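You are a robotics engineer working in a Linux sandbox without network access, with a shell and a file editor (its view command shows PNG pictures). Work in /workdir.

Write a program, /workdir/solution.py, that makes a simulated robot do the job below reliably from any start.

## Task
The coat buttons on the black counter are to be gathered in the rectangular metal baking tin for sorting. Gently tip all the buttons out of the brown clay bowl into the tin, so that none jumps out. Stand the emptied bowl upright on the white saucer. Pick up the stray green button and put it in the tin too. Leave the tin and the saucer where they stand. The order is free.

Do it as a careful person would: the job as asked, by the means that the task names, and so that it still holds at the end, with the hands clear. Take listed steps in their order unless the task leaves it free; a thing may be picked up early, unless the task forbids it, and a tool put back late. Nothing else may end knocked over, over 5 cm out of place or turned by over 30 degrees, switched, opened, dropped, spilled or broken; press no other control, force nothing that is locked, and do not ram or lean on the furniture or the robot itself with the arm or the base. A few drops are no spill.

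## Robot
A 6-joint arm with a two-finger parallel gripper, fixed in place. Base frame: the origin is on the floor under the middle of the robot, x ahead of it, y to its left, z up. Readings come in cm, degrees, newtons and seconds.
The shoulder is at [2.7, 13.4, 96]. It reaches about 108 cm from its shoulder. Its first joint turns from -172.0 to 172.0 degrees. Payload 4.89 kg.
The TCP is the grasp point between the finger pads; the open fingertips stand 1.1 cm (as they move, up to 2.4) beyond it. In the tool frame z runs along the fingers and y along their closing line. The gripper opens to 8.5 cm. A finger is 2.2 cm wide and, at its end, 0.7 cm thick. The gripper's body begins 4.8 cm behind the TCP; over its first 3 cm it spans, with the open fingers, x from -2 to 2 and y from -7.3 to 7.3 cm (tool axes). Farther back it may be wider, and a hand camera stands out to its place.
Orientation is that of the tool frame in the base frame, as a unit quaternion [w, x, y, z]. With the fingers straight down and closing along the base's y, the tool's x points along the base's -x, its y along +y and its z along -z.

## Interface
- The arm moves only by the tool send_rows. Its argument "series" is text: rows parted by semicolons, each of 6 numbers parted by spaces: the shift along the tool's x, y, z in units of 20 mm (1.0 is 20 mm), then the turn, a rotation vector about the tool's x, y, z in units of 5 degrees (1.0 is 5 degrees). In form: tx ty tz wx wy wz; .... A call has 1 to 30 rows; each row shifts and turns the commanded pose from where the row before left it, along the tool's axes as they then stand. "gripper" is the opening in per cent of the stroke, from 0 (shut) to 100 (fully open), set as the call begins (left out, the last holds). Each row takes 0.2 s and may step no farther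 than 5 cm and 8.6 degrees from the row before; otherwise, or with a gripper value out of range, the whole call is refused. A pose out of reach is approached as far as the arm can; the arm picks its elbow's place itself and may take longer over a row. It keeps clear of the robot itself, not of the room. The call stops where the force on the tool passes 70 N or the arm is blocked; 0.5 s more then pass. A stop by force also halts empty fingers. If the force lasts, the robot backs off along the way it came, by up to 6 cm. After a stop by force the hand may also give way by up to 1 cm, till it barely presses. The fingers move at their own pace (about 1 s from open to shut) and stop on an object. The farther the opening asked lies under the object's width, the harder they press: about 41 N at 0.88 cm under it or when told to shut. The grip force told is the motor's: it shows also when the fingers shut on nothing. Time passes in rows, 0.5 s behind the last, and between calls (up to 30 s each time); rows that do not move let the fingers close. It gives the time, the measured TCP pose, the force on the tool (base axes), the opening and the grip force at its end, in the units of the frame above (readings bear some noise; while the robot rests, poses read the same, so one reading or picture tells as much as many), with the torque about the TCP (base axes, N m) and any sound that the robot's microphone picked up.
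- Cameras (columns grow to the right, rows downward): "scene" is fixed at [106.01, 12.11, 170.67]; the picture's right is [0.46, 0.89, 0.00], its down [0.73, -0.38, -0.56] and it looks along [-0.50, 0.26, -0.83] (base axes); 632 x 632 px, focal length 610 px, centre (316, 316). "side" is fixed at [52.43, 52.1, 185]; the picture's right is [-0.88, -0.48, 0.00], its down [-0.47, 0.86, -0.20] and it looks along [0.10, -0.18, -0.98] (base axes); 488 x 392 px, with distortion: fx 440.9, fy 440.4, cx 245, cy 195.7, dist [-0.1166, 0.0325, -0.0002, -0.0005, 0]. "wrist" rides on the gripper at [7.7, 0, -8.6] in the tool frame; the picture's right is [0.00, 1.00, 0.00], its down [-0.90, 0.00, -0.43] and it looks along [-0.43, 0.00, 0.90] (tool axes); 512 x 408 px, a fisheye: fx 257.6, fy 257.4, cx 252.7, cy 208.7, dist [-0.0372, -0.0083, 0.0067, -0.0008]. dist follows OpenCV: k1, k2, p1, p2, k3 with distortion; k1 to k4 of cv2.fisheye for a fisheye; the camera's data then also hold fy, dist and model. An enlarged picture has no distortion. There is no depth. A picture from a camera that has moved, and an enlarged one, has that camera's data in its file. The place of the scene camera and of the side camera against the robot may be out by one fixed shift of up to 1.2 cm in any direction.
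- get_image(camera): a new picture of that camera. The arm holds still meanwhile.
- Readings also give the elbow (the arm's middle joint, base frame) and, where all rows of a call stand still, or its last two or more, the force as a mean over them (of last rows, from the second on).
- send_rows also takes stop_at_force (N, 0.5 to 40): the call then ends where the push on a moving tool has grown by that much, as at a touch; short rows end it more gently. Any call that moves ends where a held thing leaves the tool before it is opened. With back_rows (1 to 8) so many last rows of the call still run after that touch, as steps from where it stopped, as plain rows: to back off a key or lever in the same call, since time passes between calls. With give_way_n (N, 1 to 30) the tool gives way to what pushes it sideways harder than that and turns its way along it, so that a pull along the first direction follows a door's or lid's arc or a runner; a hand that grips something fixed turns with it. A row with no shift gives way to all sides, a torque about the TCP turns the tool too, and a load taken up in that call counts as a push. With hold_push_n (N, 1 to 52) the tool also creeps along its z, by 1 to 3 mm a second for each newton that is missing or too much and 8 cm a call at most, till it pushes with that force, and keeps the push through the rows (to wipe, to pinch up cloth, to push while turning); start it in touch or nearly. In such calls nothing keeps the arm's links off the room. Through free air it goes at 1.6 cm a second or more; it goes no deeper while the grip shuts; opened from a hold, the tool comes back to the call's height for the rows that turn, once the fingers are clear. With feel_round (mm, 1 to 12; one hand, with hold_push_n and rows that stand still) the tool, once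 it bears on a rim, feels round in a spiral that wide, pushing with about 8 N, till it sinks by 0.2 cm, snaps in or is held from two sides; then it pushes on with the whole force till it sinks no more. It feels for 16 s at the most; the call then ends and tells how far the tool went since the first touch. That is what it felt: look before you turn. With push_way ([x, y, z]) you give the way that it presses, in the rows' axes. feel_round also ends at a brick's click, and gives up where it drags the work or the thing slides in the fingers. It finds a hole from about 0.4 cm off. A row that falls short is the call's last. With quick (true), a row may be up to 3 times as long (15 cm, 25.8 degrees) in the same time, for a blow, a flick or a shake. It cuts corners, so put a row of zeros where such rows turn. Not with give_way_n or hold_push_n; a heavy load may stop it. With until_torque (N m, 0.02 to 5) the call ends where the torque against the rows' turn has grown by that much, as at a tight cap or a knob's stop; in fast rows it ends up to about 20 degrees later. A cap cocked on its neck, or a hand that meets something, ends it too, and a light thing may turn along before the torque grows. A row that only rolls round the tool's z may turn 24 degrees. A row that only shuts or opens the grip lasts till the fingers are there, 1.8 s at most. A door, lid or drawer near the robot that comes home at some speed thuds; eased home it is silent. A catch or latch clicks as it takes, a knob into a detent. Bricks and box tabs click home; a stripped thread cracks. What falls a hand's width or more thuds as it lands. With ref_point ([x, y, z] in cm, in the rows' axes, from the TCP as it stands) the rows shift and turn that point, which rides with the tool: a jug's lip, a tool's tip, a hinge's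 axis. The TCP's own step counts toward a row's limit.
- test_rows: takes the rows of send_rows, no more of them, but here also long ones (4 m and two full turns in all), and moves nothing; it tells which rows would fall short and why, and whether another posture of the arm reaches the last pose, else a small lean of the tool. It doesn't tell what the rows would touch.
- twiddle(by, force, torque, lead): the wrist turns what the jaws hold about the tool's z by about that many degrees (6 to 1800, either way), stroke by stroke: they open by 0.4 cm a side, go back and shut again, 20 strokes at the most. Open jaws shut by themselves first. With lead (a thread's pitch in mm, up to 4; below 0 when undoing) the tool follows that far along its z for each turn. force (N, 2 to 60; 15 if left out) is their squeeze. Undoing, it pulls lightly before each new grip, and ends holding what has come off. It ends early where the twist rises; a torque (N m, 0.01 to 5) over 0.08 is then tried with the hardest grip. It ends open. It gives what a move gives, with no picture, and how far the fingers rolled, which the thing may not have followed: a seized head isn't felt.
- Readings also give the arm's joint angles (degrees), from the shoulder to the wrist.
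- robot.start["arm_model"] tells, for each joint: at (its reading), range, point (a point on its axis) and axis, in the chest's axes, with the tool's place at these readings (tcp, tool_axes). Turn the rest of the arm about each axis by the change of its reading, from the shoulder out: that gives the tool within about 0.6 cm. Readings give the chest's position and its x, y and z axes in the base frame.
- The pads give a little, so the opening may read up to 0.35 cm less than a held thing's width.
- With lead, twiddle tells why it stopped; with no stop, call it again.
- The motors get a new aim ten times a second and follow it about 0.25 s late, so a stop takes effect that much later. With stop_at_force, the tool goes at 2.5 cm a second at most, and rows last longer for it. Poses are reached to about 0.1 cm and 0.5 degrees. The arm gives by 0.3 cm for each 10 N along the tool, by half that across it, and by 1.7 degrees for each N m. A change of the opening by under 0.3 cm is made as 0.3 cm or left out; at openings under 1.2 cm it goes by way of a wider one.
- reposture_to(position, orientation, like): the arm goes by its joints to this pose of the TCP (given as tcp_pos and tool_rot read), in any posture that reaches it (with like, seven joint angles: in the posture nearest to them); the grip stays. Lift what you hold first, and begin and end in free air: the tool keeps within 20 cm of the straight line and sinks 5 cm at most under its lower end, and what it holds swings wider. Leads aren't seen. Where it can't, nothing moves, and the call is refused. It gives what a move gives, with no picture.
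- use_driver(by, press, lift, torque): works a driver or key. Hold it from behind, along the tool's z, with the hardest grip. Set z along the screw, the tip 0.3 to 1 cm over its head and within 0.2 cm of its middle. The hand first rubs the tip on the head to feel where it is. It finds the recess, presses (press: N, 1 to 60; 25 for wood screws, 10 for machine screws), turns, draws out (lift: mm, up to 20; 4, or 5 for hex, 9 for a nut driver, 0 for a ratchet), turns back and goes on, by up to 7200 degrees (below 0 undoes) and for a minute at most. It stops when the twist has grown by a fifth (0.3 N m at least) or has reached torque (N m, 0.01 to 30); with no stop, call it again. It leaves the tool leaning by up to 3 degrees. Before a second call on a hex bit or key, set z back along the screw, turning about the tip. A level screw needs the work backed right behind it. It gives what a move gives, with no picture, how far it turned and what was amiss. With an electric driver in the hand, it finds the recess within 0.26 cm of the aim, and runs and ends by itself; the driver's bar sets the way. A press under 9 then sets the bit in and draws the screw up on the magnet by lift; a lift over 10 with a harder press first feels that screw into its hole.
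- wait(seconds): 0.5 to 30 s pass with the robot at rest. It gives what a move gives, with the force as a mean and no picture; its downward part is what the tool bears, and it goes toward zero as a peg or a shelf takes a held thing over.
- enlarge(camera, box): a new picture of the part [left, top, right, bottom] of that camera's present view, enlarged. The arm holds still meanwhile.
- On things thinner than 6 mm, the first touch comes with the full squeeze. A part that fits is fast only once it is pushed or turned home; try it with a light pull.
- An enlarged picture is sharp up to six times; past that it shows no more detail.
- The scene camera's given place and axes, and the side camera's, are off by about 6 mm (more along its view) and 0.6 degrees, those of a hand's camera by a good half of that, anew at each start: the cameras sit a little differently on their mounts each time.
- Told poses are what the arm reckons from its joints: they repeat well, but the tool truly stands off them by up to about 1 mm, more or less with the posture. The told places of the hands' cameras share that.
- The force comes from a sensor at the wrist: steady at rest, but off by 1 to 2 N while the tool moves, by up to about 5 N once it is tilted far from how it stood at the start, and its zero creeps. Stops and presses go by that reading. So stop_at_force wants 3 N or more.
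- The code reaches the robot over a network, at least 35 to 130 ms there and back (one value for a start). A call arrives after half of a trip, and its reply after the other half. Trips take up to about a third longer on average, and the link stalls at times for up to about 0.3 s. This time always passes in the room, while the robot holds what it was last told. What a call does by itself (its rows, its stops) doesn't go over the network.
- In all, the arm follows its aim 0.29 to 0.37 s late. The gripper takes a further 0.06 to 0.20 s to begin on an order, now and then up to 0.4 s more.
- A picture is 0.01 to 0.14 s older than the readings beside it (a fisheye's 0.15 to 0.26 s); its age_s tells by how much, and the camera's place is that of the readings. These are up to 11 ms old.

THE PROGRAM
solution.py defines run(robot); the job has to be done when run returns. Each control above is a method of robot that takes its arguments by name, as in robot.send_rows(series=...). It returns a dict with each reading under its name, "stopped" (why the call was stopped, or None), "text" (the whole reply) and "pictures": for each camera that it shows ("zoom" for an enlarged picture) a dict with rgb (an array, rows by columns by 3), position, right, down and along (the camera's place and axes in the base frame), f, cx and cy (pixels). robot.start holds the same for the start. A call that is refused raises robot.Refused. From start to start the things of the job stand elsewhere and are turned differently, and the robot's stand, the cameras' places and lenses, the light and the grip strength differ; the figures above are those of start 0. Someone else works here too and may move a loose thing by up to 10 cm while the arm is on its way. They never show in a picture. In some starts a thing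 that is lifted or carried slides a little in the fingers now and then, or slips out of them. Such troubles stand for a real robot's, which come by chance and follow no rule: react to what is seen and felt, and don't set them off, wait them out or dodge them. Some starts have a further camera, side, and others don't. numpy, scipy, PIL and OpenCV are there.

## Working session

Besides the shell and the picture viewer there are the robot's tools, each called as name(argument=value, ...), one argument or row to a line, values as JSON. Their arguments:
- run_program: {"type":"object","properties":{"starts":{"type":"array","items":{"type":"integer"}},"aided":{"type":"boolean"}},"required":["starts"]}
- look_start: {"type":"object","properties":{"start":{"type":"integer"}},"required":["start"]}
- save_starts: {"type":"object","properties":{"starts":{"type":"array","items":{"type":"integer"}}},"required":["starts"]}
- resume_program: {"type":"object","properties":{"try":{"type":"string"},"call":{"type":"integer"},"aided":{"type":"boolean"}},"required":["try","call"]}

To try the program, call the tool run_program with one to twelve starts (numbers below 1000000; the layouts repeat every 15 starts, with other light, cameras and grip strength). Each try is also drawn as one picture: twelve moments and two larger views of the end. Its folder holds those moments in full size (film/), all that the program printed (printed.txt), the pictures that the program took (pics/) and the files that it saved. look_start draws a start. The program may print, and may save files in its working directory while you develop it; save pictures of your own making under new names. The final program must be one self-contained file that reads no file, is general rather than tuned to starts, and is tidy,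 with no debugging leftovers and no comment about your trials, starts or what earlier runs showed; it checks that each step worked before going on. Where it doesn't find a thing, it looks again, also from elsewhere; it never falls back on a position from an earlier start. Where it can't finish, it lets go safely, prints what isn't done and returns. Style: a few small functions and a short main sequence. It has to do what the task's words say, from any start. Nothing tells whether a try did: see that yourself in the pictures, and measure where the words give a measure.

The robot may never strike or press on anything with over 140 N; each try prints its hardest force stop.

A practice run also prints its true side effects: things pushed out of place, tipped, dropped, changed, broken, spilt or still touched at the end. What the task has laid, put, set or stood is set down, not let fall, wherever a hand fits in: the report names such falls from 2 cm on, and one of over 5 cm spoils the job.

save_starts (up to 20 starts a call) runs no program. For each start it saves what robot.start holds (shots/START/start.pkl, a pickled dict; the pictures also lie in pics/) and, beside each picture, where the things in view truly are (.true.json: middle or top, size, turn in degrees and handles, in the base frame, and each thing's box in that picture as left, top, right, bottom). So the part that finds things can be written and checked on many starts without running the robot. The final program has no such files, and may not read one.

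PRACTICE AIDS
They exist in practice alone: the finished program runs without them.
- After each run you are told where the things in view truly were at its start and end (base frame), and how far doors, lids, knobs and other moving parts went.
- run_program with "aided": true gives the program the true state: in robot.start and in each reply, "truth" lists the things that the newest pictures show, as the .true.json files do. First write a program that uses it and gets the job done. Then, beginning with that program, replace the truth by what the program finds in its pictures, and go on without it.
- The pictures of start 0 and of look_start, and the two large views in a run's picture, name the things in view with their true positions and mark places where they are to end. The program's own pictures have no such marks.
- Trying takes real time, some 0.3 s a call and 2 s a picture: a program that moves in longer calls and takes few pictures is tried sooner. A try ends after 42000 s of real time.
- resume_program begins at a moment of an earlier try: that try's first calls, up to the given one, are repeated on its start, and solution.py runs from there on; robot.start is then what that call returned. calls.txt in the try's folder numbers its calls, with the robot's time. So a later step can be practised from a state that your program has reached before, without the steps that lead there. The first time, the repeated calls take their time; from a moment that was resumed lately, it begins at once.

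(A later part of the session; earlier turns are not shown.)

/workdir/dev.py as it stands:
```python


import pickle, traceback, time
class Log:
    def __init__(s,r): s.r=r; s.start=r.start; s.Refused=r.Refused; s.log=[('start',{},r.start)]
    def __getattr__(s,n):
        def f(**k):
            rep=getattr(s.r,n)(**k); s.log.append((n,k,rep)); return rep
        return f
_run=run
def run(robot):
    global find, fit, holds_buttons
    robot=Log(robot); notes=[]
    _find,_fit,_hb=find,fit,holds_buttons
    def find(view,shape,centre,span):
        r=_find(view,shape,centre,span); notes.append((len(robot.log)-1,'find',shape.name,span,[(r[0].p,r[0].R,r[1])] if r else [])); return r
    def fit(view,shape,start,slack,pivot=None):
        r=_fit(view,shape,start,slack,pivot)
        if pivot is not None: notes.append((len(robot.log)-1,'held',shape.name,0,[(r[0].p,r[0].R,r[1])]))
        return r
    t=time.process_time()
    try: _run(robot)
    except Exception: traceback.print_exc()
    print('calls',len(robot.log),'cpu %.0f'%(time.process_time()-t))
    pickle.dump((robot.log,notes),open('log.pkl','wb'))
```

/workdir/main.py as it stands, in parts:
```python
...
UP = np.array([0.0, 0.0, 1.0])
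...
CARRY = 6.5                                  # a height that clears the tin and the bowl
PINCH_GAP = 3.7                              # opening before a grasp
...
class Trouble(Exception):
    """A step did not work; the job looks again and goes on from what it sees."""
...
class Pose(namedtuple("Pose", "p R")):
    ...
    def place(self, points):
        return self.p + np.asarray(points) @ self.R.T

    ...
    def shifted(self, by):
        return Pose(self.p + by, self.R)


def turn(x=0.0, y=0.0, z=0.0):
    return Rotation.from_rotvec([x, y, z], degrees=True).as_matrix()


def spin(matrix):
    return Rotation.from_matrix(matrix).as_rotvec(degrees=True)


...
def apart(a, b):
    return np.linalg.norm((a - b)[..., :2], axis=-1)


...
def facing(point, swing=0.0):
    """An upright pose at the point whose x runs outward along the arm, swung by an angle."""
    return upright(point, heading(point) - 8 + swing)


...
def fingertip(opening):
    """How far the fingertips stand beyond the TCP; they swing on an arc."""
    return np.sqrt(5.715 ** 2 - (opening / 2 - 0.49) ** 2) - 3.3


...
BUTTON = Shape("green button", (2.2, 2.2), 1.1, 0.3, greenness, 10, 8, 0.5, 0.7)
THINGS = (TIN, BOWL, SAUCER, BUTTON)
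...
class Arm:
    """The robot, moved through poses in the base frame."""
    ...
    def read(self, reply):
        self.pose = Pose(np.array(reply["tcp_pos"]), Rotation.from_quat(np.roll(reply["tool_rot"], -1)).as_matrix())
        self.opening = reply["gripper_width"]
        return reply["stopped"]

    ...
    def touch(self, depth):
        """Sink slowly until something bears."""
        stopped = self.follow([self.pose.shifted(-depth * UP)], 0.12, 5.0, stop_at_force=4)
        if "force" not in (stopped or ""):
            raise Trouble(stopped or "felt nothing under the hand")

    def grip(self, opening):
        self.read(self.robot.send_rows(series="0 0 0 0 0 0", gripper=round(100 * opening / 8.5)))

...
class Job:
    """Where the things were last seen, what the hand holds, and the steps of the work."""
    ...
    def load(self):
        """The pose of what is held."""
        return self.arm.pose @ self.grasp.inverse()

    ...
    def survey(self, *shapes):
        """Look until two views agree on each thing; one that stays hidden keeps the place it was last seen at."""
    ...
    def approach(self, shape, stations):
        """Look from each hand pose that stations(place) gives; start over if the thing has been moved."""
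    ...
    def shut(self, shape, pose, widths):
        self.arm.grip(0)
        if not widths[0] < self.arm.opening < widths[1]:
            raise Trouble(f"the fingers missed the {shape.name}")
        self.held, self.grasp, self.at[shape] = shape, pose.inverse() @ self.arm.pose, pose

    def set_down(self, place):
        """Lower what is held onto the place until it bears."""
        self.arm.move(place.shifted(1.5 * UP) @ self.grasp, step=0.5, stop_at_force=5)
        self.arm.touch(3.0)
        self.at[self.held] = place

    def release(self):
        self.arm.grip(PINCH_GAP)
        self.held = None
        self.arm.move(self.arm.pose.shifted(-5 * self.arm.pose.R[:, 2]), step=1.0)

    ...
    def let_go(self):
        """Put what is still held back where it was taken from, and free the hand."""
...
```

View /workdir/runs/010_start105/film.png

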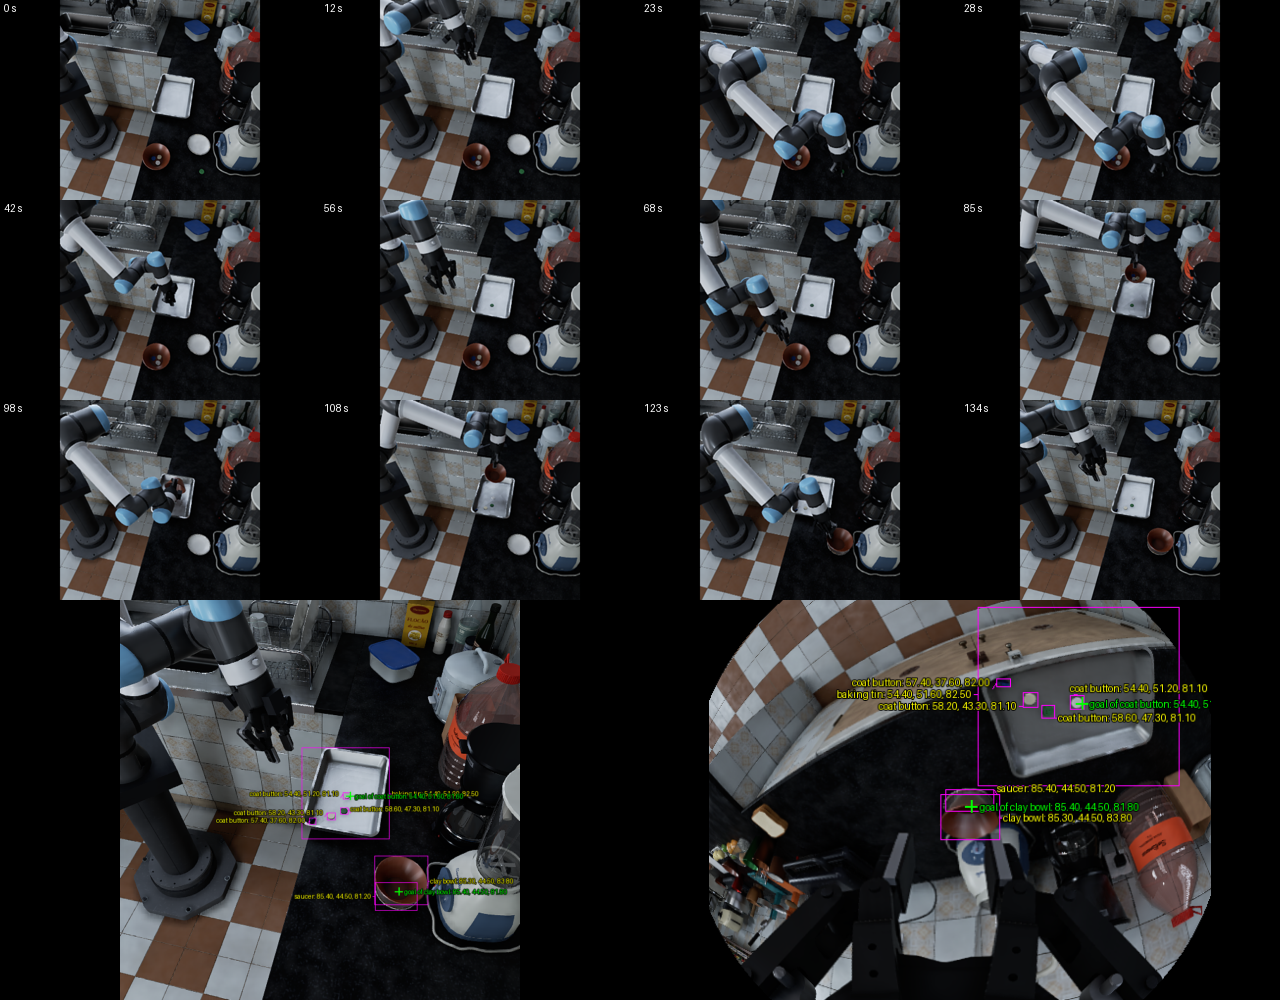

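```bash
cd /workdir && cmp main.py solution.py && for d in runs/010_*; do echo "$d: $(cat $d/printed.txt | head -5)"; done; ls runs/010_start105 runs/010_start105/pics runs/010_start105/film
```

```text
runs/010_start105: 
runs/010_start106: 
runs/010_start107: 
runs/010_start108: 
runs/010_start109: 
runs/010_start110: 
runs/010_start111: 
runs/010_start112: 
runs/010_start105:
calls.txt
film
film.png
pics
printed.txt
solution.py

runs/010_start105/film:
00_0s.png
01_12s.png
02_23s.png
03_28s.png
04_42s.png
05_56s.png
06_68s.png
07_85s.png
08_98s.png
09_108s.png
10_123s.png
11_134s.png

runs/010_start105/pics:
000_scene.json
000_scene.png
000_side.json
000_side.png
000_wrist.json
000_wrist.png
003_wrist.json
003_wrist.png
005_wrist.json
005_wrist.png
010_wrist.json
010_wrist.png
020_wrist.json
020_wrist.png
028_wrist.json
028_wrist.png
032_wrist.json
032_wrist.png
034_wrist.json
034_wrist.png
038_wrist.json
038_wrist.png
041_wrist.json
041_wrist.png
049_wrist.json
049_wrist.png
058_wrist.json
058_wrist.png
061_wrist.json
061_wrist.png
069_wrist.json
069_wrist.png
```

```bash
cd /workdir && cat > drop.py <<'EOF'


# dev only: let a held thing fall part way through a move, then report it as the robot would
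_move = Arm.move
_init = Job.__init__
def __init__(self, robot):
    _init(self, robot); self.arm.job = self; self.arm.todo = dict(DROPS)
Job.__init__ = __init__
def move(self, *goals, **k):
    job = self.job
    if job.held:
        far = apart(self.pose.p, goals[-1].p) > 12
        phase = (job.held.name, 'carry' if far else 'lift', job.emptied)
        if phase in self.todo and (far or goals[-1].p[2] > self.pose.p[2] + 3):
            t = self.todo.pop(phase)
            g = goals[-1]
            _move(self, Pose(self.pose.p + t * (g.p - self.pose.p), self.pose.R @ turn(*t * spin(self.pose.R.T @ g.R))), step=1.5)
            self.grip(5); self.read(self.robot.wait(seconds=1.0)); self.grip(0)
            print('forced drop', phase, 'opening %.2f' % self.opening)
            raise Trouble('the held thing left the tool')
    _move(self, *goals, **k)
Arm.move = move
EOF
(cat main.py; echo; echo "DROPS = {('green button','carry',False): 0.45, ('bowl','lift',False): 0.7}"; cat drop.py dev.py) > solution.py && python -c "import solution"
```

```text
(no output)
```

run_program(
  starts=[76,77,79,81],
  aided=true,
)

```text
start 76: the program ran to its end; ended at 231 s after 101 calls; force stops 0; side effects: none; picture: runs/011_start76/film.png
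truly, at the start (base frame, cm): clay bowl middle [70.4, 37.6, 83.2], turned 104.0 degrees; baking tin middle [42.8, 59.2, 82.5], turned -59.0 degrees; coat button middle [70.3, 36.0, 81.1], turned 104.0 degrees; coat button middle [69.6, 38.9, 81.1], turned 104.0 degrees; coat button middle [72.3, 38.1, 81.1], turned 104.0 degrees; saucer middle [89.0, 32.9, 81.2], turned 152.0 degrees; coat button middle [77.3, 23.0, 80.7], turned 93.0 degrees
truly, at the end (base frame, cm): clay bowl middle [89.0, 32.9, 83.8], turned 104.0 degrees; baking tin middle [42.8, 59.2, 82.5], turned -59.0 degrees; coat button middle [54.6, 52.3, 81.1], turned -51.0 degrees; coat button middle [53.6, 53.8, 81.3], turned -143.0 degrees; coat button middle [42.5, 60.3, 81.1], turned -5.0 degrees; saucer middle [89.0, 32.9, 81.2], turned 152.0 degrees; coat button middle [63.9, 36.0, 80.7], turned 97.0 degrees; blender dial middle [84.9, 49.8, 87.2], turned to 0.0 degrees (shut 0.0, open 100.0); blender lid middle [90.9, 57.5, 120.3], turned -36.0 degrees; blender jug middle [88.5, 59.5, 107.9], turned 141.0 degrees
truly, parts that move: blender dial turns from 0 (shut) to 100 (open) degrees: 0 at the start, 0 to 0 on the way, 0 at the end; coffee maker lid turns from 0 (shut) to 93 (open) degrees: -0 at the start, -0 to -0 on the way, -0 at the end; coffee maker switch turns from -12 (shut) to 12 (open) degrees: -12 at the start, -12 to -12 on the way, -12 at the end; blender rotor turns from 0 (shut) to 360 (open) degrees: 0 at the start, 0 to 0 on the way, 0 at the end; corner cupboard latch turns from 0 (shut) to 90 (open) degrees: -0 at the start, -0 to -0 on the way, -0 at the end; corner cupboard door bolt slides from 0 (shut) to 30 (open) mm: 0 at the start, 0 to 0 on the way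, 0 at the end; rice cooker key slides from 0 (shut) to 12 (open) mm: -0 at the start, -0 to -0 on the way, -0 at the end; rice cooker lid turns from 0 (shut) to 84 (open) degrees: -0 at the start, -0 to -0 on the way, -0 at the end
forced drop ('green button', 'carry', False) opening 0.00
Trouble: the held thing left the tool
Trouble: stopped in row 13: the force on the tool changed by as much as was asked; the commanded pose now lies on the row's line, as far along as the tool got
Trouble: stopped in row 14: the force on the tool changed by as much as was asked; the commanded pose now lies on the row's line, as far along as the tool got
Trouble: stopped in row 15: the force on the tool changed by as much as was asked; the commanded pose now lies on the row's line, as far along as the tool got
Not done: the green button is not in the tin
forced drop ('bowl', 'lift', False) opening 0.00
Trouble: the held thing left the tool
calls 102 cpu 16

start 77: the program ran to its end; ended at 245 s after 104 calls; force stops 0; side effects: none; picture: runs/011_start77/film.png
truly, at the start (base frame, cm): clay bowl middle [77.0, 13.4, 83.2], turned -148.0 degrees; baking tin middle [34.6, 65.9, 82.5], turned 51.0 degrees; coat button middle [78.5, 13.7, 81.1], turned -148.0 degrees; coat button middle [76.0, 12.1, 81.1], turned -148.0 degrees; coat button middle [76.0, 15.0, 81.1], turned -148.0 degrees; saucer middle [53.9, 44.5, 81.2], turned -120.0 degrees; coat button middle [64.1, 33.1, 80.7], turned 150.0 degrees; white side plate middle [-22.7, 58.0, 90.6], turned -46.0 degrees
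truly, at the end (base frame, cm): clay bowl middle [53.7, 44.2, 83.8], turned -126.0 degrees; baking tin middle [34.6, 65.9, 82.5], turned 51.0 degrees; coat button middle [38.6, 63.6, 81.4], turned -32.0 degrees; coat button middle [31.0, 56.5, 81.1], turned -17.0 degrees; coat button middle [37.1, 64.0, 81.1], turned -128.0 degrees; saucer middle [53.8, 44.5, 81.2], turned -120.0 degrees; coat button middle [30.6, 60.8, 81.1], turned -154.0 degrees; coffee maker lid middle [73.3, 70.4, 111.3], turned to -0.0 degrees (shut 0.0, open 93.0); blender jug middle [85.0, 56.0, 107.9], turned 141.0 degrees; blender lid middle [87.4, 54.0, 120.3], turned -36.0 degrees; coffee carafe middle [70.8, 65.2, 90.4], turned -99.0 degrees; coffee maker switch middle [66.2, 61.1, 82.1], turned to -12.0 degrees (shut -12.0, open 12.0); blender dial middle [81.4, 46.2, 87.2], turned to 0.0 degrees (shut 0.0, open 100.0); blender rotor middle [87.3, 54.1, 98.7], turned to 0.0 degrees (shut 0.0, open 360.0); lid middle [56.4, 84.3, 115.5], turned -39.0 degrees
truly, parts that move: blender dial turns from 0 (shut) to 100 (open) degrees: 0 at the start, 0 to 0 on the way, 0 at the end; coffee maker lid turns from 0 (shut) to 93 (open) degrees: -0 at the start, -0 to -0 on the way, -0 at the end; blender rotor turns from 0 (shut) to 360 (open) degrees: 0 at the start, 0 to 0 on the way, 0 at the end; coffee maker switch turns from -12 (shut) to 12 (open) degrees: -12 at the start, -12 to -12 on the way, -12 at the end; corner cupboard door bolt slides from 0 (shut) to 30 (open) mm: 0 at the start, 0 to 0 on the way, 0 at the end; corner cupboard latch turns from 0 (shut) to 90 (open) degrees: -0 at the start, -0 to -0 on the way, -0 at the end; rice cooker key slides from 0 (shut) to 12 (open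) mm: -0 at the start, -0 to -0 on the way, -0 at the end; rice cooker lid turns from 0 (shut) to 84 (open) degrees: -0 at the start, -0 to -0 on the way, -0 at the end
forced drop ('green button', 'carry', False) opening 0.00
Trouble: the held thing left the tool
forced drop ('bowl', 'lift', False) opening 0.55
Trouble: the held thing left the tool
calls 105 cpu 14

start 79: the program ran to its end; ended at 275 s after 118 calls; force stops 0; side effects: none; picture: runs/011_start79/film.png
truly, at the start (base frame, cm): clay bowl middle [70.9, 26.5, 83.2], turned -17.0 degrees; baking tin middle [39.6, 65.5, 82.5], turned 150.0 degrees; coat button middle [69.6, 27.4, 81.1], turned -16.0 degrees; coat button middle [72.5, 26.6, 81.1], turned -16.0 degrees; coat button middle [70.4, 24.7, 81.1], turned -16.0 degrees; saucer middle [72.8, 50.5, 81.2], turned 133.0 degrees; coat button middle [84.6, 27.9, 80.7], turned -51.0 degrees; white side plate middle [-22.7, 65.1, 90.6], turned -46.0 degrees
truly, at the end (base frame, cm): clay bowl middle [72.7, 50.5, 83.8], turned 12.0 degrees; baking tin middle [39.6, 65.5, 82.5], turned 150.0 degrees; coat button middle [44.8, 67.6, 81.1], turned 73.0 degrees; coat button middle [46.0, 51.8, 82.0], turned -36.0 degrees; coat button middle [42.2, 60.7, 81.1], turned 109.0 degrees; saucer middle [72.8, 50.7, 81.2], turned 139.0 degrees; coat button middle [44.8, 62.4, 81.1], turned -63.0 degrees; blender dial middle [81.4, 53.3, 87.2], turned to 0.0 degrees (shut 0.0, open 100.0); blender jug middle [85.0, 63.1, 107.9], turned 141.0 degrees; blender lid middle [87.4, 61.1, 120.3], turned -36.0 degrees; blender rotor middle [87.3, 61.2, 98.7], turned to 0.0 degrees (shut 0.0, open 360.0)
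truly, parts that move: blender dial turns from 0 (shut) to 100 (open) degrees: 0 at the start, 0 to 0 on the way, 0 at the end; coffee maker lid turns from 0 (shut) to 93 (open) degrees: -0 at the start, -0 to -0 on the way, -0 at the end; coffee maker switch turns from -12 (shut) to 12 (open) degrees: -12 at the start, -12 to -12 on the way, -12 at the end; blender rotor turns from 0 (shut) to 360 (open) degrees: 0 at the start, 0 to 0 on the way, 0 at the end; sandwich press plate turns from 0 (shut) to 100 (open) degrees: -0 at the start, -0 to -0 on the way, -0 at the end; corner cupboard door bolt slides from 0 (shut) to 30 (open) mm: 0 at the start, 0 to 0 on the way, 0 at the end; corner cupboard latch turns from 0 (shut) to 90 (open) degrees: -0 at the start, -0 to -0 on the way, -0 at the end; rice cooker key slides from 0 (shut) to 12 (open) mm: -0 at the start, -0 to -0 on the way, -0 at the end
forced drop ('green button', 'carry', False) opening 0.00
Trouble: the held thing left the tool
Trouble: stopped in row 4: the held thing left the tool; the commanded pose is now the measured one
Trouble: stopped in row 14: the held thing left the tool; the commanded pose is now the measured one
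forced drop ('bowl', 'lift', False) opening 0.00
Trouble: the held thing left the tool
calls 119 cpu 17

start 81: the program ran to its end; ended at 216 s after 93 calls; force stops 0; side effects: none; picture: runs/011_start81/film.png
truly, at the start (base frame, cm): clay bowl middle [74.6, 21.9, 83.2], turned -130.0 degrees; baking tin middle [42.5, 60.9, 82.5], turned 150.0 degrees; coat button middle [75.9, 22.7, 81.1], turned -130.0 degrees; coat button middle [74.0, 20.4, 81.1], turned -130.0 degrees; coat button middle [73.1, 23.1, 81.1], turned -130.0 degrees; saucer middle [74.5, 47.6, 81.2], turned 41.0 degrees; coat button middle [84.1, 10.8, 80.7], turned 88.0 degrees
truly, at the end (base frame, cm): clay bowl middle [74.4, 47.6, 83.8], turned -114.0 degrees; baking tin middle [42.5, 60.9, 82.5], turned 150.0 degrees; coat button middle [41.6, 59.5, 81.1], turned 39.0 degrees; coat button middle [38.0, 55.4, 81.1], turned 66.0 degrees; coat button middle [45.8, 61.0, 81.1], turned -101.0 degrees; saucer middle [74.4, 47.6, 81.2], turned 42.0 degrees; coat button middle [47.9, 57.8, 81.1], turned 136.0 degrees; blender dial middle [81.4, 53.3, 87.2], turned to 0.0 degrees (shut 0.0, open 100.0); blender lid middle [87.4, 61.1, 120.3], turned -36.0 degrees; blender jug middle [85.0, 63.1, 107.9], turned 141.0 degrees; blender rotor middle [87.3, 61.2, 98.7], turned to 0.0 degrees (shut 0.0, open 360.0)
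truly, parts that move: blender dial turns from 0 (shut) to 100 (open) degrees: 0 at the start, 0 to 0 on the way, 0 at the end; coffee maker lid turns from 0 (shut) to 93 (open) degrees: -0 at the start, -0 to -0 on the way, -0 at the end; coffee maker switch turns from -12 (shut) to 12 (open) degrees: -12 at the start, -12 to -12 on the way, -12 at the end; sandwich press plate turns from 0 (shut) to 100 (open) degrees: -0 at the start, -0 to -0 on the way, -0 at the end; sandwich press switch turns from -7 (shut) to 7 (open) degrees: -7 at the start, -7 to -7 on the way, -7 at the end; corner cupboard latch turns from 0 (shut) to 90 (open) degrees: -0 at the start, -0 to -0 on the way, -0 at the end; blender rotor turns from 0 (shut) to 360 (open) degrees: 0 at the start, 0 to 0 on the way, 0 at the end; corner cupboard door bolt slides from 0 (shut) to 30 (open) mm: 0 at the start, 0 to 0 on the way, 0 at the end
forced drop ('green button', 'carry', False) opening 0.00
Trouble: the held thing left the tool
forced drop ('bowl', 'lift', False) opening 0.84
Trouble: the held thing left the tool
calls 94 cpu 12
```

```bash
cd /workdir && cp main.py solution.py && cat show.py && cat > calls.py <<'EOF'
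import pickle, sys, glob, numpy as np
from collections import namedtuple
log, notes = pickle.load(open(glob.glob(f'runs/{sys.argv[1]}*/log.pkl')[0], 'rb'))
a, b = int(sys.argv[2]), int(sys.argv[3])
for i, (n, k, r) in enumerate(log):
    if a <= i <= b:
        t = [(x['name'] if 'name' in x else x, ) for x in r.get('truth', [])][:0]
        print(i, n, {x: y for x, y in k.items() if x != 'series'}, np.round(r.get('tcp_pos', 0), 1), r.get('gripper_width'), r.get('wrist_force'), (r.get('stopped') or '')[:50],
              [(x[2], np.round(x[4][0][0], 1).tolist(), round(x[4][0][2], 2)) if x[4] else (x[2], None) for x in notes if x[0] == i])
EOF
python calls.py 011_start79 14 66
```

```text
import pickle,glob,sys,numpy as np
from main import *
SH={s.name:s for s in THINGS}
def draw(run,i):
    L,N=pickle.load(open(glob.glob(f'runs/{run}/log.pkl')[0],'rb'))
    pics=L[i][2]['pictures']; pic=pics['scene'] if i==0 else list(pics.values())[0]
    im=(255*(pic['rgb'][...,::-1]/255.)**.8).astype(np.uint8).copy(); v=View(pic)
    for j,kind,name,span,fits in N:
        if j==i:
            for k,(p,R,s) in enumerate(fits):
                px=v.project(Pose(p,R).place(SH[name].points))
                for q in px[::2]: cv2.circle(im,tuple(map(int,q)),1,(0,255,0) if k==0 else (0,0,255))
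                cv2.putText(im,'%.2f'%s,tuple(map(int,px[0])),0,.4,(0,255,255),1)
    cv2.putText(im,f'{run} {i}',(3,14),0,.5,(0,255,255),1)
    out=np.zeros((408,512,3),np.uint8); s=min(408/im.shape[0],512/im.shape[1]); im=cv2.resize(im,None,fx=s,fy=s); out[:im.shape[0],:im.shape[1]]=im[:408,:512]
    return out
ims=[draw(a.split(':')[0],int(i)) for a in sys.argv[1:] for i in a.split(':')[1].split(',')]
c=min(3,len(ims))
while len(ims)%c: ims.append(ims[0]*0)
cv2.imwrite('/tmp/m.png',np.vstack([np.hstack(ims[i:i+c]) for i in range(0,len(ims),c)]))
14 send_rows {'gripper': 59} [66.8 43.3 90.2] 5.03 [0.1, 0.4, -0.5]  []
15 wait {'seconds': 1.0} [66.8 43.3 90.2] 5.03 [0.7, 0.2, -0.4]  []
16 send_rows {'gripper': 0} [66.8 43.3 90.2] 0.0 [0.3, 0.2, -0.3]  []
17 send_rows {'gripper': 44} [66.8 43.3 90.2] 3.81 [-0.1, 0.4, -0.3]  []
18 send_rows {} [66.2 43.  95.1] 3.81 [0.1, 0.5, -0.7]  []
19 send_rows {} [ 58.2  29.5 114. ] 3.81 [-0.3, -0.2, -0.2]  []
20 get_image {'camera': 'wrist'} 0 None None  [('tin', [39.3, 65.0, 80.5], np.float64(1.0)), ('bowl', [70.5, 26.3, 80.5], np.float64(0.91)), ('saucer', [72.3, 49.9, 80.5], np.float64(1.0)), ('green button', [66.1, 44.2, 80.5], np.float64(1.0))]
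21 send_rows {} [ 46.6  44.4 114.1] 3.81 [-0.3, -0.3, -0.4]  []
22 get_image {'camera': 'wrist'} 0 None None  [('tin', [39.4, 65.1, 80.5], np.float64(0.94)), ('bowl', [70.6, 26.4, 80.5], np.float64(0.96)), ('saucer', [72.2, 50.1, 80.5], np.float64(1.0)), ('green button', [66.0, 44.3, 80.5], np.float64(1.0))]
23 send_rows {'gripper': 44} [ 46.6  44.4 114.1] 3.81 [-0.2, -0.4, -0.5]  []
24 send_rows {} [65.8 43.8 90.5] 3.81 [-0.8, -0.4, -0.2]  []
25 get_image {'camera': 'wrist'} 0 None None  [('green button', [66.1, 44.4, 80.5], np.float64(1.0))]
26 send_rows {} [65.8 44.  90.5] 3.81 [-0.2, -0.4, 0.0]  []
27 send_rows {'stop_at_force': 5} [65.8 44.1 84.5] 3.81 [-0.6, 0.5, 0.1]  []
28 send_rows {'stop_at_force': 4} [65.8 44.  83. ] 3.81 [-1.0, 0.5, 0.7] stopped in row 17: the force on the tool changed b []
29 send_rows {'gripper': 0} [65.8 44.  83.1] 2.11 [0.4, -1.7, 2.6]  []
30 send_rows {} [65.8 44.  86.2] 0.0 [-0.4, -0.3, 0.3] stopped in row 4: the held thing left the tool; th []
31 send_rows {'gripper': 44} [65.8 44.  86.2] 3.81 [-0.9, 0.0, 0.2]  []
32 send_rows {} [64.1 42.2 90.5] 3.81 [-0.5, 0.6, -0.4]  []
33 send_rows {} [ 58.2  29.5 114. ] 3.81 [-0.2, 0.6, -0.5]  []
34 get_image {'camera': 'wrist'} 0 None None  [('tin', [39.3, 65.0, 80.5], np.float64(1.0)), ('bowl', [70.5, 26.3, 80.5], np.float64(0.92)), ('saucer', [72.2, 49.9, 80.5], np.float64(0.97)), ('green button', [68.4, 44.1, 80.5], np.float64(1.0))]
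35 send_rows {} [ 46.6  44.3 114. ] 3.81 [-0.1, -0.3, -0.8]  []
36 get_image {'camera': 'wrist'} 0 None None  [('tin', [39.4, 65.1, 80.5], np.float64(0.94)), ('bowl', [70.5, 26.5, 80.5], np.float64(0.95)), ('saucer', [72.2, 50.1, 80.5], np.float64(1.0)), ('green button', [68.4, 44.1, 80.5], np.float64(1.0))]
37 send_rows {'gripper': 44} [ 46.6  44.3 114. ] 3.81 [-0.1, -0.2, -0.5]  []
38 send_rows {} [68.2 43.9 90.4] 3.81 [-1.4, -0.8, -0.4]  []
39 get_image {'camera': 'wrist'} 0 None None  [('green button', [68.6, 44.2, 80.5], np.float64(1.0))]
40 send_rows {} [68.2 44.1 90.6] 3.81 [-1.3, 0.4, -1.1]  []
41 send_rows {'stop_at_force': 5} [68.2 44.1 84.5] 3.81 [-0.6, -0.1, 0.2]  []
42 send_rows {'stop_at_force': 4} [68.2 44.  83. ] 3.81 [-0.5, 0.2, 1.0] stopped in row 16: the force on the tool changed b []
43 send_rows {'gripper': 0} [68.3 44.1 83.1] 2.15 [-0.1, -0.1, 2.2]  []
44 send_rows {} [68.2 44.1 89.5] 2.15 [-0.6, 0.0, -0.7]  []
45 send_rows {} [50.  55.3 90.6] 0.0 [-0.6, 0.0, 0.0] stopped in row 14: the held thing left the tool; t []
46 send_rows {'gripper': 44} [50.  55.4 90.6] 3.81 [-0.2, -0.2, -0.3]  []
47 send_rows {} [48.4 53.7 95. ] 3.81 [-0.1, 0.5, -0.8]  []
48 send_rows {} [ 58.2  29.6 114. ] 3.81 [-0.5, 0.3, -1.0]  []
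49 get_image {'camera': 'wrist'} 0 None None  [('tin', [39.3, 65.0, 80.5], np.float64(1.0)), ('bowl', [70.5, 26.3, 80.5], np.float64(0.92)), ('saucer', [72.2, 50.1, 80.5], np.float64(0.93)), ('green button', [55.7, 48.6, 80.5], np.float64(1.0))]
50 send_rows {} [ 46.5  44.3 114. ] 3.81 [-0.5, 0.0, -0.3]  []
51 get_image {'camera': 'wrist'} 0 None None  [('tin', [39.4, 65.0, 80.5], np.float64(0.94)), ('bowl', [71.0, 26.3, 80.5], np.float64(0.95)), ('saucer', [72.2, 50.3, 80.5], np.float64(0.94)), ('green button', [55.7, 48.6, 80.5], np.float64(1.0))]
52 send_rows {'gripper': 44} [ 46.5  44.3 114. ] 3.81 [-0.2, 0.2, -0.3]  []
53 send_rows {} [56.1 48.8 90.4] 3.81 [-0.1, 0.5, 0.3]  []
54 get_image {'camera': 'wrist'} 0 None None  [('green button', [55.8, 48.8, 80.5], np.float64(1.0))]
55 send_rows {} [56.2 49.2 90.5] 3.81 [-0.1, 0.4, 0.0]  []
56 send_rows {'stop_at_force': 5} [56.2 49.2 84.5] 3.81 [-0.1, 0.1, 0.7]  []
57 send_rows {'stop_at_force': 4} [56.2 49.1 82.9] 3.81 [0.3, 0.4, 0.8] stopped in row 18: the force on the tool changed b []
58 send_rows {'gripper': 0} [56.2 49.1 83. ] 2.18 [-0.5, 0.2, 4.1]  []
59 send_rows {} [56.1 49.1 89.4] 2.18 [0.0, 0.2, -1.1]  []
60 send_rows {} [44.7 62.3 90.9] 2.18 [-0.4, -0.1, -0.3]  []
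61 get_image {'camera': 'wrist'} 0 None None  [('tin', [39.6, 65.3, 80.5], np.float64(0.9))]
62 send_rows {} [45.  62.7 90.9] 2.18 [0.1, -0.2, 0.0]  []
63 send_rows {'stop_at_force': 5} [45.  62.7 84.9] 2.18 [0.2, 0.4, 0.1]  []
64 send_rows {'stop_at_force': 4} [45.  62.6 83.4] 2.18 [-0.3, 0.4, 1.3] stopped in row 18: the force on the tool changed b []
65 send_rows {'gripper': 44} [45.  62.6 83.4] 3.77 [-0.3, 0.2, 0.6]  []
66 send_rows {} [44.5 62.1 88.3] 3.77 [-0.3, 0.0, -0.4]  []
```

View /workdir/runs/011_start79/film.png

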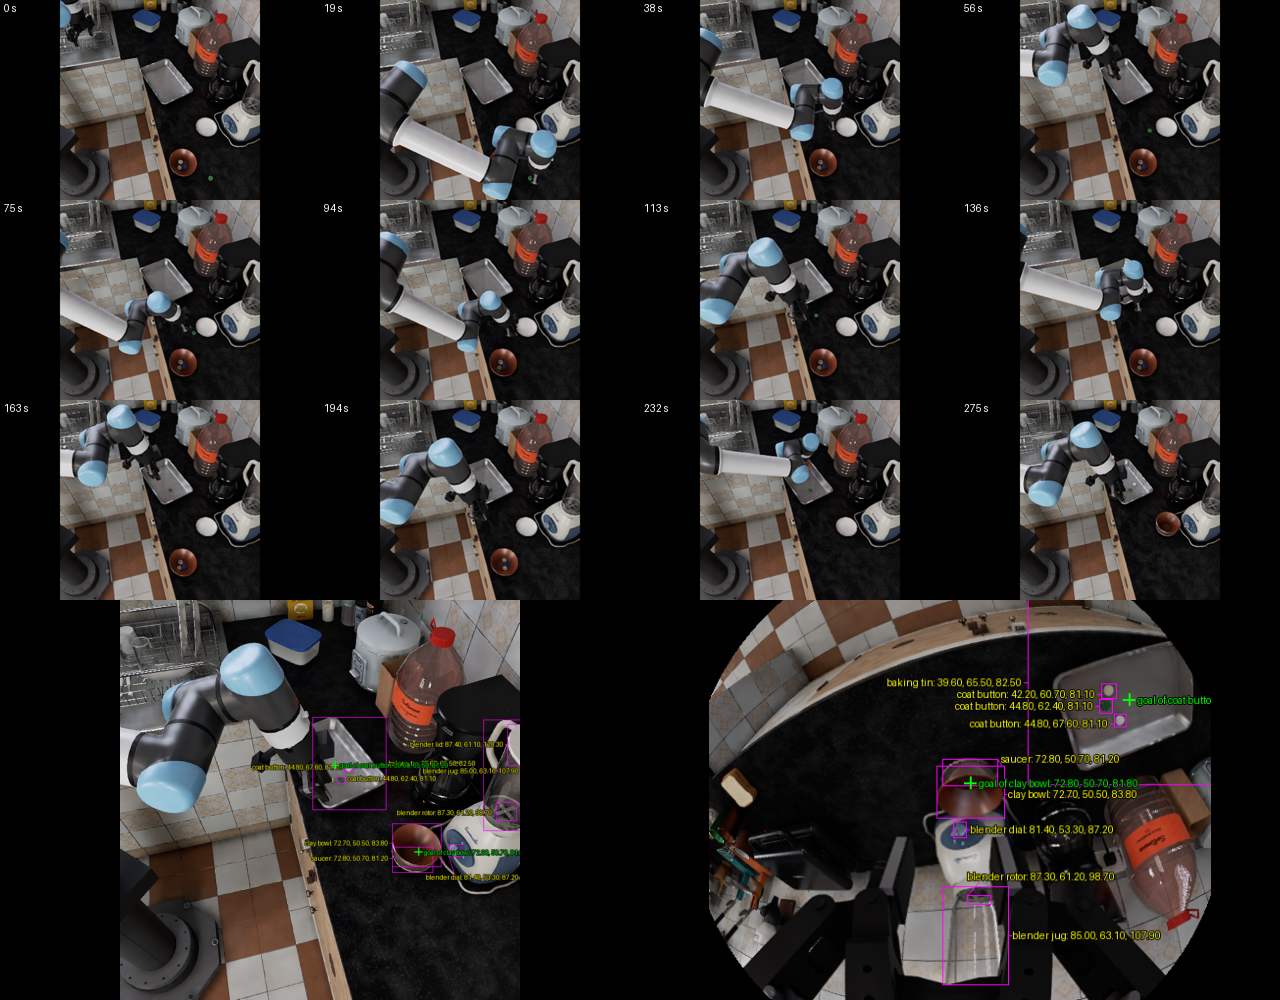

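```bash
cd /workdir && cat > pinch.py <<'EOF'
import pickle, glob, sys, numpy as np
from main import *
rows=[]
for f in sorted(sum([glob.glob(f'runs/{p}*/log.pkl') for p in sys.argv[1:]],[])):
    L,N=pickle.load(open(f,'rb'))
    for i,(n,k,r) in enumerate(L):
        if k.get('gripper')==0 and L[i-1][1].get('stop_at_force')==4:
            r0=L[i-1][2]
            h=Pose(np.array(r['tcp_pos']),Rotation.from_quat(np.roll(r['tool_rot'],-1)).as_matrix())
            j=max(j for j in range(i) if L[j][0]=='get_image')
            tr=[t for t in L[j][2]['truth'] if 'button' in str(t)] if isinstance(L[j][2]['truth'],list) else None
            if tr is None or not tr: print(type(L[j][2]['truth']), L[j][2]['truth']); raise SystemExit
            key=[k for k in tr[0] if 'middle' in k][0]
            b=min((np.array(t[key]) for t in tr),key=lambda p:apart(p,h.p))
            lean=np.degrees(np.arccos(-h.R[2,2]))
            corner=h.place([1.1,0,fingertip(2.2)]); c2=h.place([-1.1,0,fingertip(2.2)])
            if c2[2]<corner[2]: corner=c2
            fw=h.R[:,2]*[1,1,0]; fw/=np.linalg.norm(fw)
            lost=any('left the tool' in (L[m][2].get('stopped') or '') for m in range(i,min(i+5,len(L))))
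            rows.append((lean,f.split('/')[1],i,(b-corner)@fw,(b-h.p)@h.R[:,1],corner[2]-80.5,r['gripper_width'],r0['wrist_force'][2],r['wrist_force'][2],lost))
for r in sorted(rows): print('%4.1f %-12s %3d ahead-of-corner %5.2f side %5.2f cornerz %5.2f w %.2f f %.1f %.1f %s'%r)
EOF
python pinch.py 006 007 008 009 011
```

```text
Traceback (most recent call last):
  File "/workdir/pinch.py", line 13, in <module>
    key=[k for k in tr[0] if 'middle' in k][0]
        ~~~~~~~~~~~~~~~~~~~~~~~~~~~~~~~~~~~^^^
IndexError: list index out of range
```

```bash
cd /workdir && python - <<'EOF'
import pickle
L,N=pickle.load(open('runs/011_start79/log.pkl','rb'))
print(str(L[25][2]['truth'])[:1200])
EOF
```

```text
[]
```

```bash
cd /workdir && python - <<'EOF'
import pickle
L,N=pickle.load(open('runs/011_start79/log.pkl','rb'))
print([(i,len(r.get('truth',[]))) for i,(n,k,r) in enumerate(L)][:45])
print(str(L[0][2]['truth'])[:900])
print(L[25][2].keys())
EOF
head -30 ana2.py
```

```text
[(0, 8), (1, 10), (2, 10), (3, 12), (4, 12), (5, 12), (6, 16), (7, 16), (8, 16), (9, 16), (10, 16), (11, 16), (12, 16), (13, 16), (14, 0), (15, 0), (16, 0), (17, 0), (18, 0), (19, 0), (20, 0), (21, 0), (22, 0), (23, 0), (24, 0), (25, 0), (26, 0), (27, 0), (28, 0), (29, 16), (30, 0), (31, 0), (32, 0), (33, 0), (34, 0), (35, 0), (36, 0), (37, 0), (38, 0), (39, 0), (40, 0), (41, 0), (42, 0), (43, 16), (44, 16)]
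[{'name': 'clay bowl', 'centre': [70.9, 26.5, 83.2], 'size': [12.4, 11.8, 5.4], 'yaw': -17.0, 'tilt': 0, 'foot_top_z': [80.5, 85.9]}, {'name': 'baking tin', 'centre': [39.6, 65.5, 82.5], 'size': [30.0, 20.0, 4.0], 'yaw': 150.0, 'tilt': 0, 'foot_top_z': [80.5, 84.5]}, {'name': 'coat button', 'centre': [69.6, 27.4, 81.1], 'size': [2.2, 2.2, 0.4], 'yaw': -16.0, 'tilt': 0, 'foot_top_z': [80.9, 81.3]}, {'name': 'coat button', 'centre': [72.5, 26.6, 81.1], 'size': [2.2, 2.2, 0.4], 'yaw': -16.0, 'tilt': 0, 'foot_top_z': [80.9, 81.3]}, {'name': 'coat button', 'centre': [70.4, 24.7, 81.1], 'size': [2.2, 2.2, 0.4], 'yaw': -16.0, 'tilt': 0, 'foot_top_z': [80.9, 81.3]}, {'name': 'saucer', 'centre': [72.8, 50.5, 81.2], 'size': [11.0, 10.5, 1.4], 'yaw': 133.0, 'tilt': 0, 'foot_top_z': [80.5, 81.9]}, {'name': 'coat button', 'centre': [84.6, 27.9, 80.7], 'size': [2.2, 2.2, 0.4], 'yaw': -51.0, 'tilt': 0,
dict_keys(['stopped', 'text', 'taken', 'truth', 'pictures'])
import pickle,glob,sys,numpy as np
from main import *
NM={'tin':'baking tin','bowl':'clay bowl','saucer':'saucer','green button':'coat button'}
H=lambda r:Pose(np.array(r['tcp_pos']),Rotation.from_quat(np.roll(r['tool_rot'],-1)).as_matrix())
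def one(f,verbose):
    L,N=pickle.load(open(f,'rb')); line=f[5:-8]+':'; ev=[]
    for i,kind,name,span,fits in N:
        T=[np.array(t['centre']) for t in L[i][2].get('truth',[]) if t['name']==NM[name]]
        if not fits: line+=' [%d %s NONE]'%(i,name[:2]) if span<20 or verbose else ''; continue
        p,R,s=fits[0]
        if kind=='held': p=p+R@[0,0,2.7]
        e=min([apart(p,c) if kind=='find' else np.linalg.norm(p-c) for c in T],default=-1)
        if verbose or e>(.5 if span<20 else 1.5 if i else 5) or (s<{'ti':.63,'sa':.9}.get(name[:2],.72) and i) or (len(fits)>1 and i): line+=' [%d %s%s e%.1f s%.2f%s]'%(i,name[:2],'H'*(kind=='held'),e,s,'/%.2f'%fits[1][2] if len(fits)>1 else '')
    last={};hand=None;fm=0;j5=180;el=180;prev=None
    for i,(n,k,r) in enumerate(L):
        if 'tcp_pos' in r:
            hand=H(r); held=r['finger_force']>5 and r['gripper_width']>.15; w=r['gripper_width']; fm=max(fm,np.linalg.norm(r['wrist_force']))
            j5=min(j5,abs(r['joint angles'][5]),180-abs(r['joint angles'][5])); el=min(el,r['joint angles'][3])
            if r['stopped'] and not(k.get('stop_at_force')==4): ev.append('%d STOP %s'%(i,r['stopped'][:90]))
        for t in r.get('truth',[]):
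            c=np.array(t['centre']); nm=t['name']
            if nm=='coat button' and c[2]<80.85:
                nm='green'
                if held and np.linalg.norm(hand.p-c)<4: continue
            elif nm not in NM.values() or nm=='coat button': continue
            if nm=='clay bowl' and held and w<1.2:
                last[nm]=c
                if n!='get_image': continue
                q=hand.local(c)
                if prev is not None and np.linalg.norm(q-prev)>.35: ev.append('%d slide %s'%(i,(q-prev).round(1))); prev=q
```

```bash
cd /workdir && cat > pinch.py <<'EOF'
import pickle, glob, sys, numpy as np
from main import *
rows=[]
for f in sorted(sum([glob.glob(f'runs/{p}*/log.pkl') for p in sys.argv[1:]],[])):
    L,N=pickle.load(open(f,'rb'))
    for i,(n,k,r) in enumerate(L):
        if k.get('gripper')==0 and L[i-1][1].get('stop_at_force')==4:
            r0=L[i-1][2]
            h=Pose(np.array(r['tcp_pos']),Rotation.from_quat(np.roll(r['tool_rot'],-1)).as_matrix())
            tr=[t for t in L[i-1][2]['truth'] if 'button' in t['name']] or [t for t in L[i][2]['truth'] if 'button' in t['name']]
            if not tr: continue
            b=min((np.array(t['centre']) for t in tr),key=lambda p:apart(p,h.p))
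            lean=np.degrees(np.arccos(-h.R[2,2]))
            corner=h.place([1.1,0,fingertip(2.2)]); c2=h.place([-1.1,0,fingertip(2.2)])
            if c2[2]<corner[2]: corner=c2
            fw=h.R[:,2]*[1,1,0]; fw/=np.linalg.norm(fw)
            lost=any('left the tool' in (L[m][2].get('stopped') or '') for m in range(i,min(i+5,len(L))))
            rows.append((lean,f.split('/')[1],i,(b-corner)@fw,(b-h.p)@h.R[:,1],corner[2]-80.5,r['gripper_width'],r0['wrist_force'][2],r['wrist_force'][2],'LOST'*lost))
for r in sorted(rows): print('%4.1f %-12s %3d ahead %5.2f side %5.2f cz %5.2f w %.2f f %.1f %.1f %s'%r)
EOF
python pinch.py 006 007 008 009 011
```

```text
 7.7 011_start77   15 ahead  0.41 side  0.11 cz  0.07 w 2.15 f 0.8 3.0 
 7.8 009_start66   13 ahead  0.54 side  0.14 cz  0.01 w 2.19 f 0.1 3.3 
 7.8 011_start77   33 ahead  0.01 side  0.03 cz  0.62 w 2.15 f 1.6 1.7 
 7.8 011_start81   11 ahead  0.56 side  0.04 cz  0.04 w 2.20 f 0.7 2.8 
 7.8 008_start62   14 ahead  0.31 side -0.01 cz  0.06 w 2.16 f 0.2 2.3 
 7.8 008_start59   10 ahead  0.41 side  0.12 cz  0.05 w 2.16 f 0.9 3.9 
 7.8 008_start56   10 ahead  0.41 side  0.01 cz  0.06 w 2.20 f 0.5 2.6 
 7.9 009_start68   13 ahead  0.38 side  0.18 cz  0.06 w 2.21 f 1.3 3.7 
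 7.9 009_start65   15 ahead  0.53 side  0.13 cz  0.03 w 2.21 f 1.2 2.2 
 8.0 008_start57   10 ahead  0.28 side -0.01 cz  0.01 w 2.21 f 0.0 2.0 
 8.0 009_start67   13 ahead  0.34 side -0.07 cz -0.01 w 2.15 f 0.9 2.8 
 8.0 008_start61   10 ahead  0.40 side  0.14 cz  0.11 w 2.15 f 1.1 3.8 
 8.1 009_start64   13 ahead  0.43 side  0.12 cz -0.01 w 2.20 f 0.5 2.5 
 8.1 011_start79   11 ahead  0.40 side  0.05 cz -0.01 w 2.18 f 0.8 2.7 
 8.1 011_start76   11 ahead  0.28 side  0.07 cz -0.01 w 2.16 f 0.5 2.4 
 8.2 008_start63   10 ahead  0.37 side  0.06 cz  0.09 w 2.16 f 0.2 3.0 
 8.2 011_start79   58 ahead  0.54 side -0.02 cz -0.00 w 2.18 f 0.8 4.1 
16.1 008_start73   10 ahead  0.50 side  0.10 cz -0.01 w 2.16 f 0.3 2.3 
17.9 008_start58   10 ahead  0.34 side -0.00 cz  0.09 w 2.15 f 1.6 2.6 
20.0 009_start45   13 ahead  0.37 side -0.08 cz  0.06 w 2.21 f 0.5 2.3 
20.1 008_start60   10 ahead  0.48 side  0.04 cz  0.02 w 2.21 f 0.4 2.0 
20.2 008_start75   10 ahead  0.29 side  0.02 cz  0.00 w 2.18 f 0.9 2.1 
28.4 011_start79   43 ahead  0.45 side  0.01 cz -0.03 w 2.15 f 1.0 2.2 LOST
30.1 011_start79   29 ahead  0.51 side  0.03 cz -0.02 w 2.11 f 0.7 2.6 LOST
30.3 011_start81   29 ahead  0.47 side -0.06 cz  0.01 w 2.17 f 1.3 3.8 
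```

```bash
cd /workdir && cat > pinchtest.py <<'EOF'


def run(robot):
    job = Job(robot); arm = job.arm
    job.survey(*THINGS)
    out = []
    for lean in (20, 28):
        for x in (1.05, 1.25, 0.85, 1.45, 0.65):
            rotation = turn(y=180 - lean)
            grip = Pose(-rotation @ [x, 0, fingertip(2.2)], rotation)
            try:
                arm.grip(PINCH_GAP)
                b = job.approach(BUTTON, lambda b: [facing(b.p).shifted((CARRY + 1) * UP) @ grip])
                pose = facing(b.p)
                arm.move(pose.shifted(1.5 * UP) @ grip, step=0.5, stop_at_force=5)
                arm.touch(3.0)
                job.shut(BUTTON, pose, (1.7, 2.6)); w = arm.opening
                h = arm.pose
                arm.move(h.shifted(2 * UP), step=1.0)
                arm.move(h.shifted(2 * UP + 3 * h.R[:, 1]), h.shifted(2 * UP - 3 * h.R[:, 1]), h.shifted(2 * UP), step=3.0)
                robot.wait(seconds=5)
                job.set_down(pose); w2 = arm.opening
                job.release()
                out.append('%d/%.2f ok %.2f %.2f' % (lean, x, w, w2))
            except Trouble as t:
                out.append('%d/%.2f %s' % (lean, x, str(t)[:32])); job.let_go(); job.survey(BUTTON)
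    print('; '.join(out))
EOF
cat main.py pinchtest.py dev.py > solution.py && python -c "import solution"
```

```text
(no output)
```

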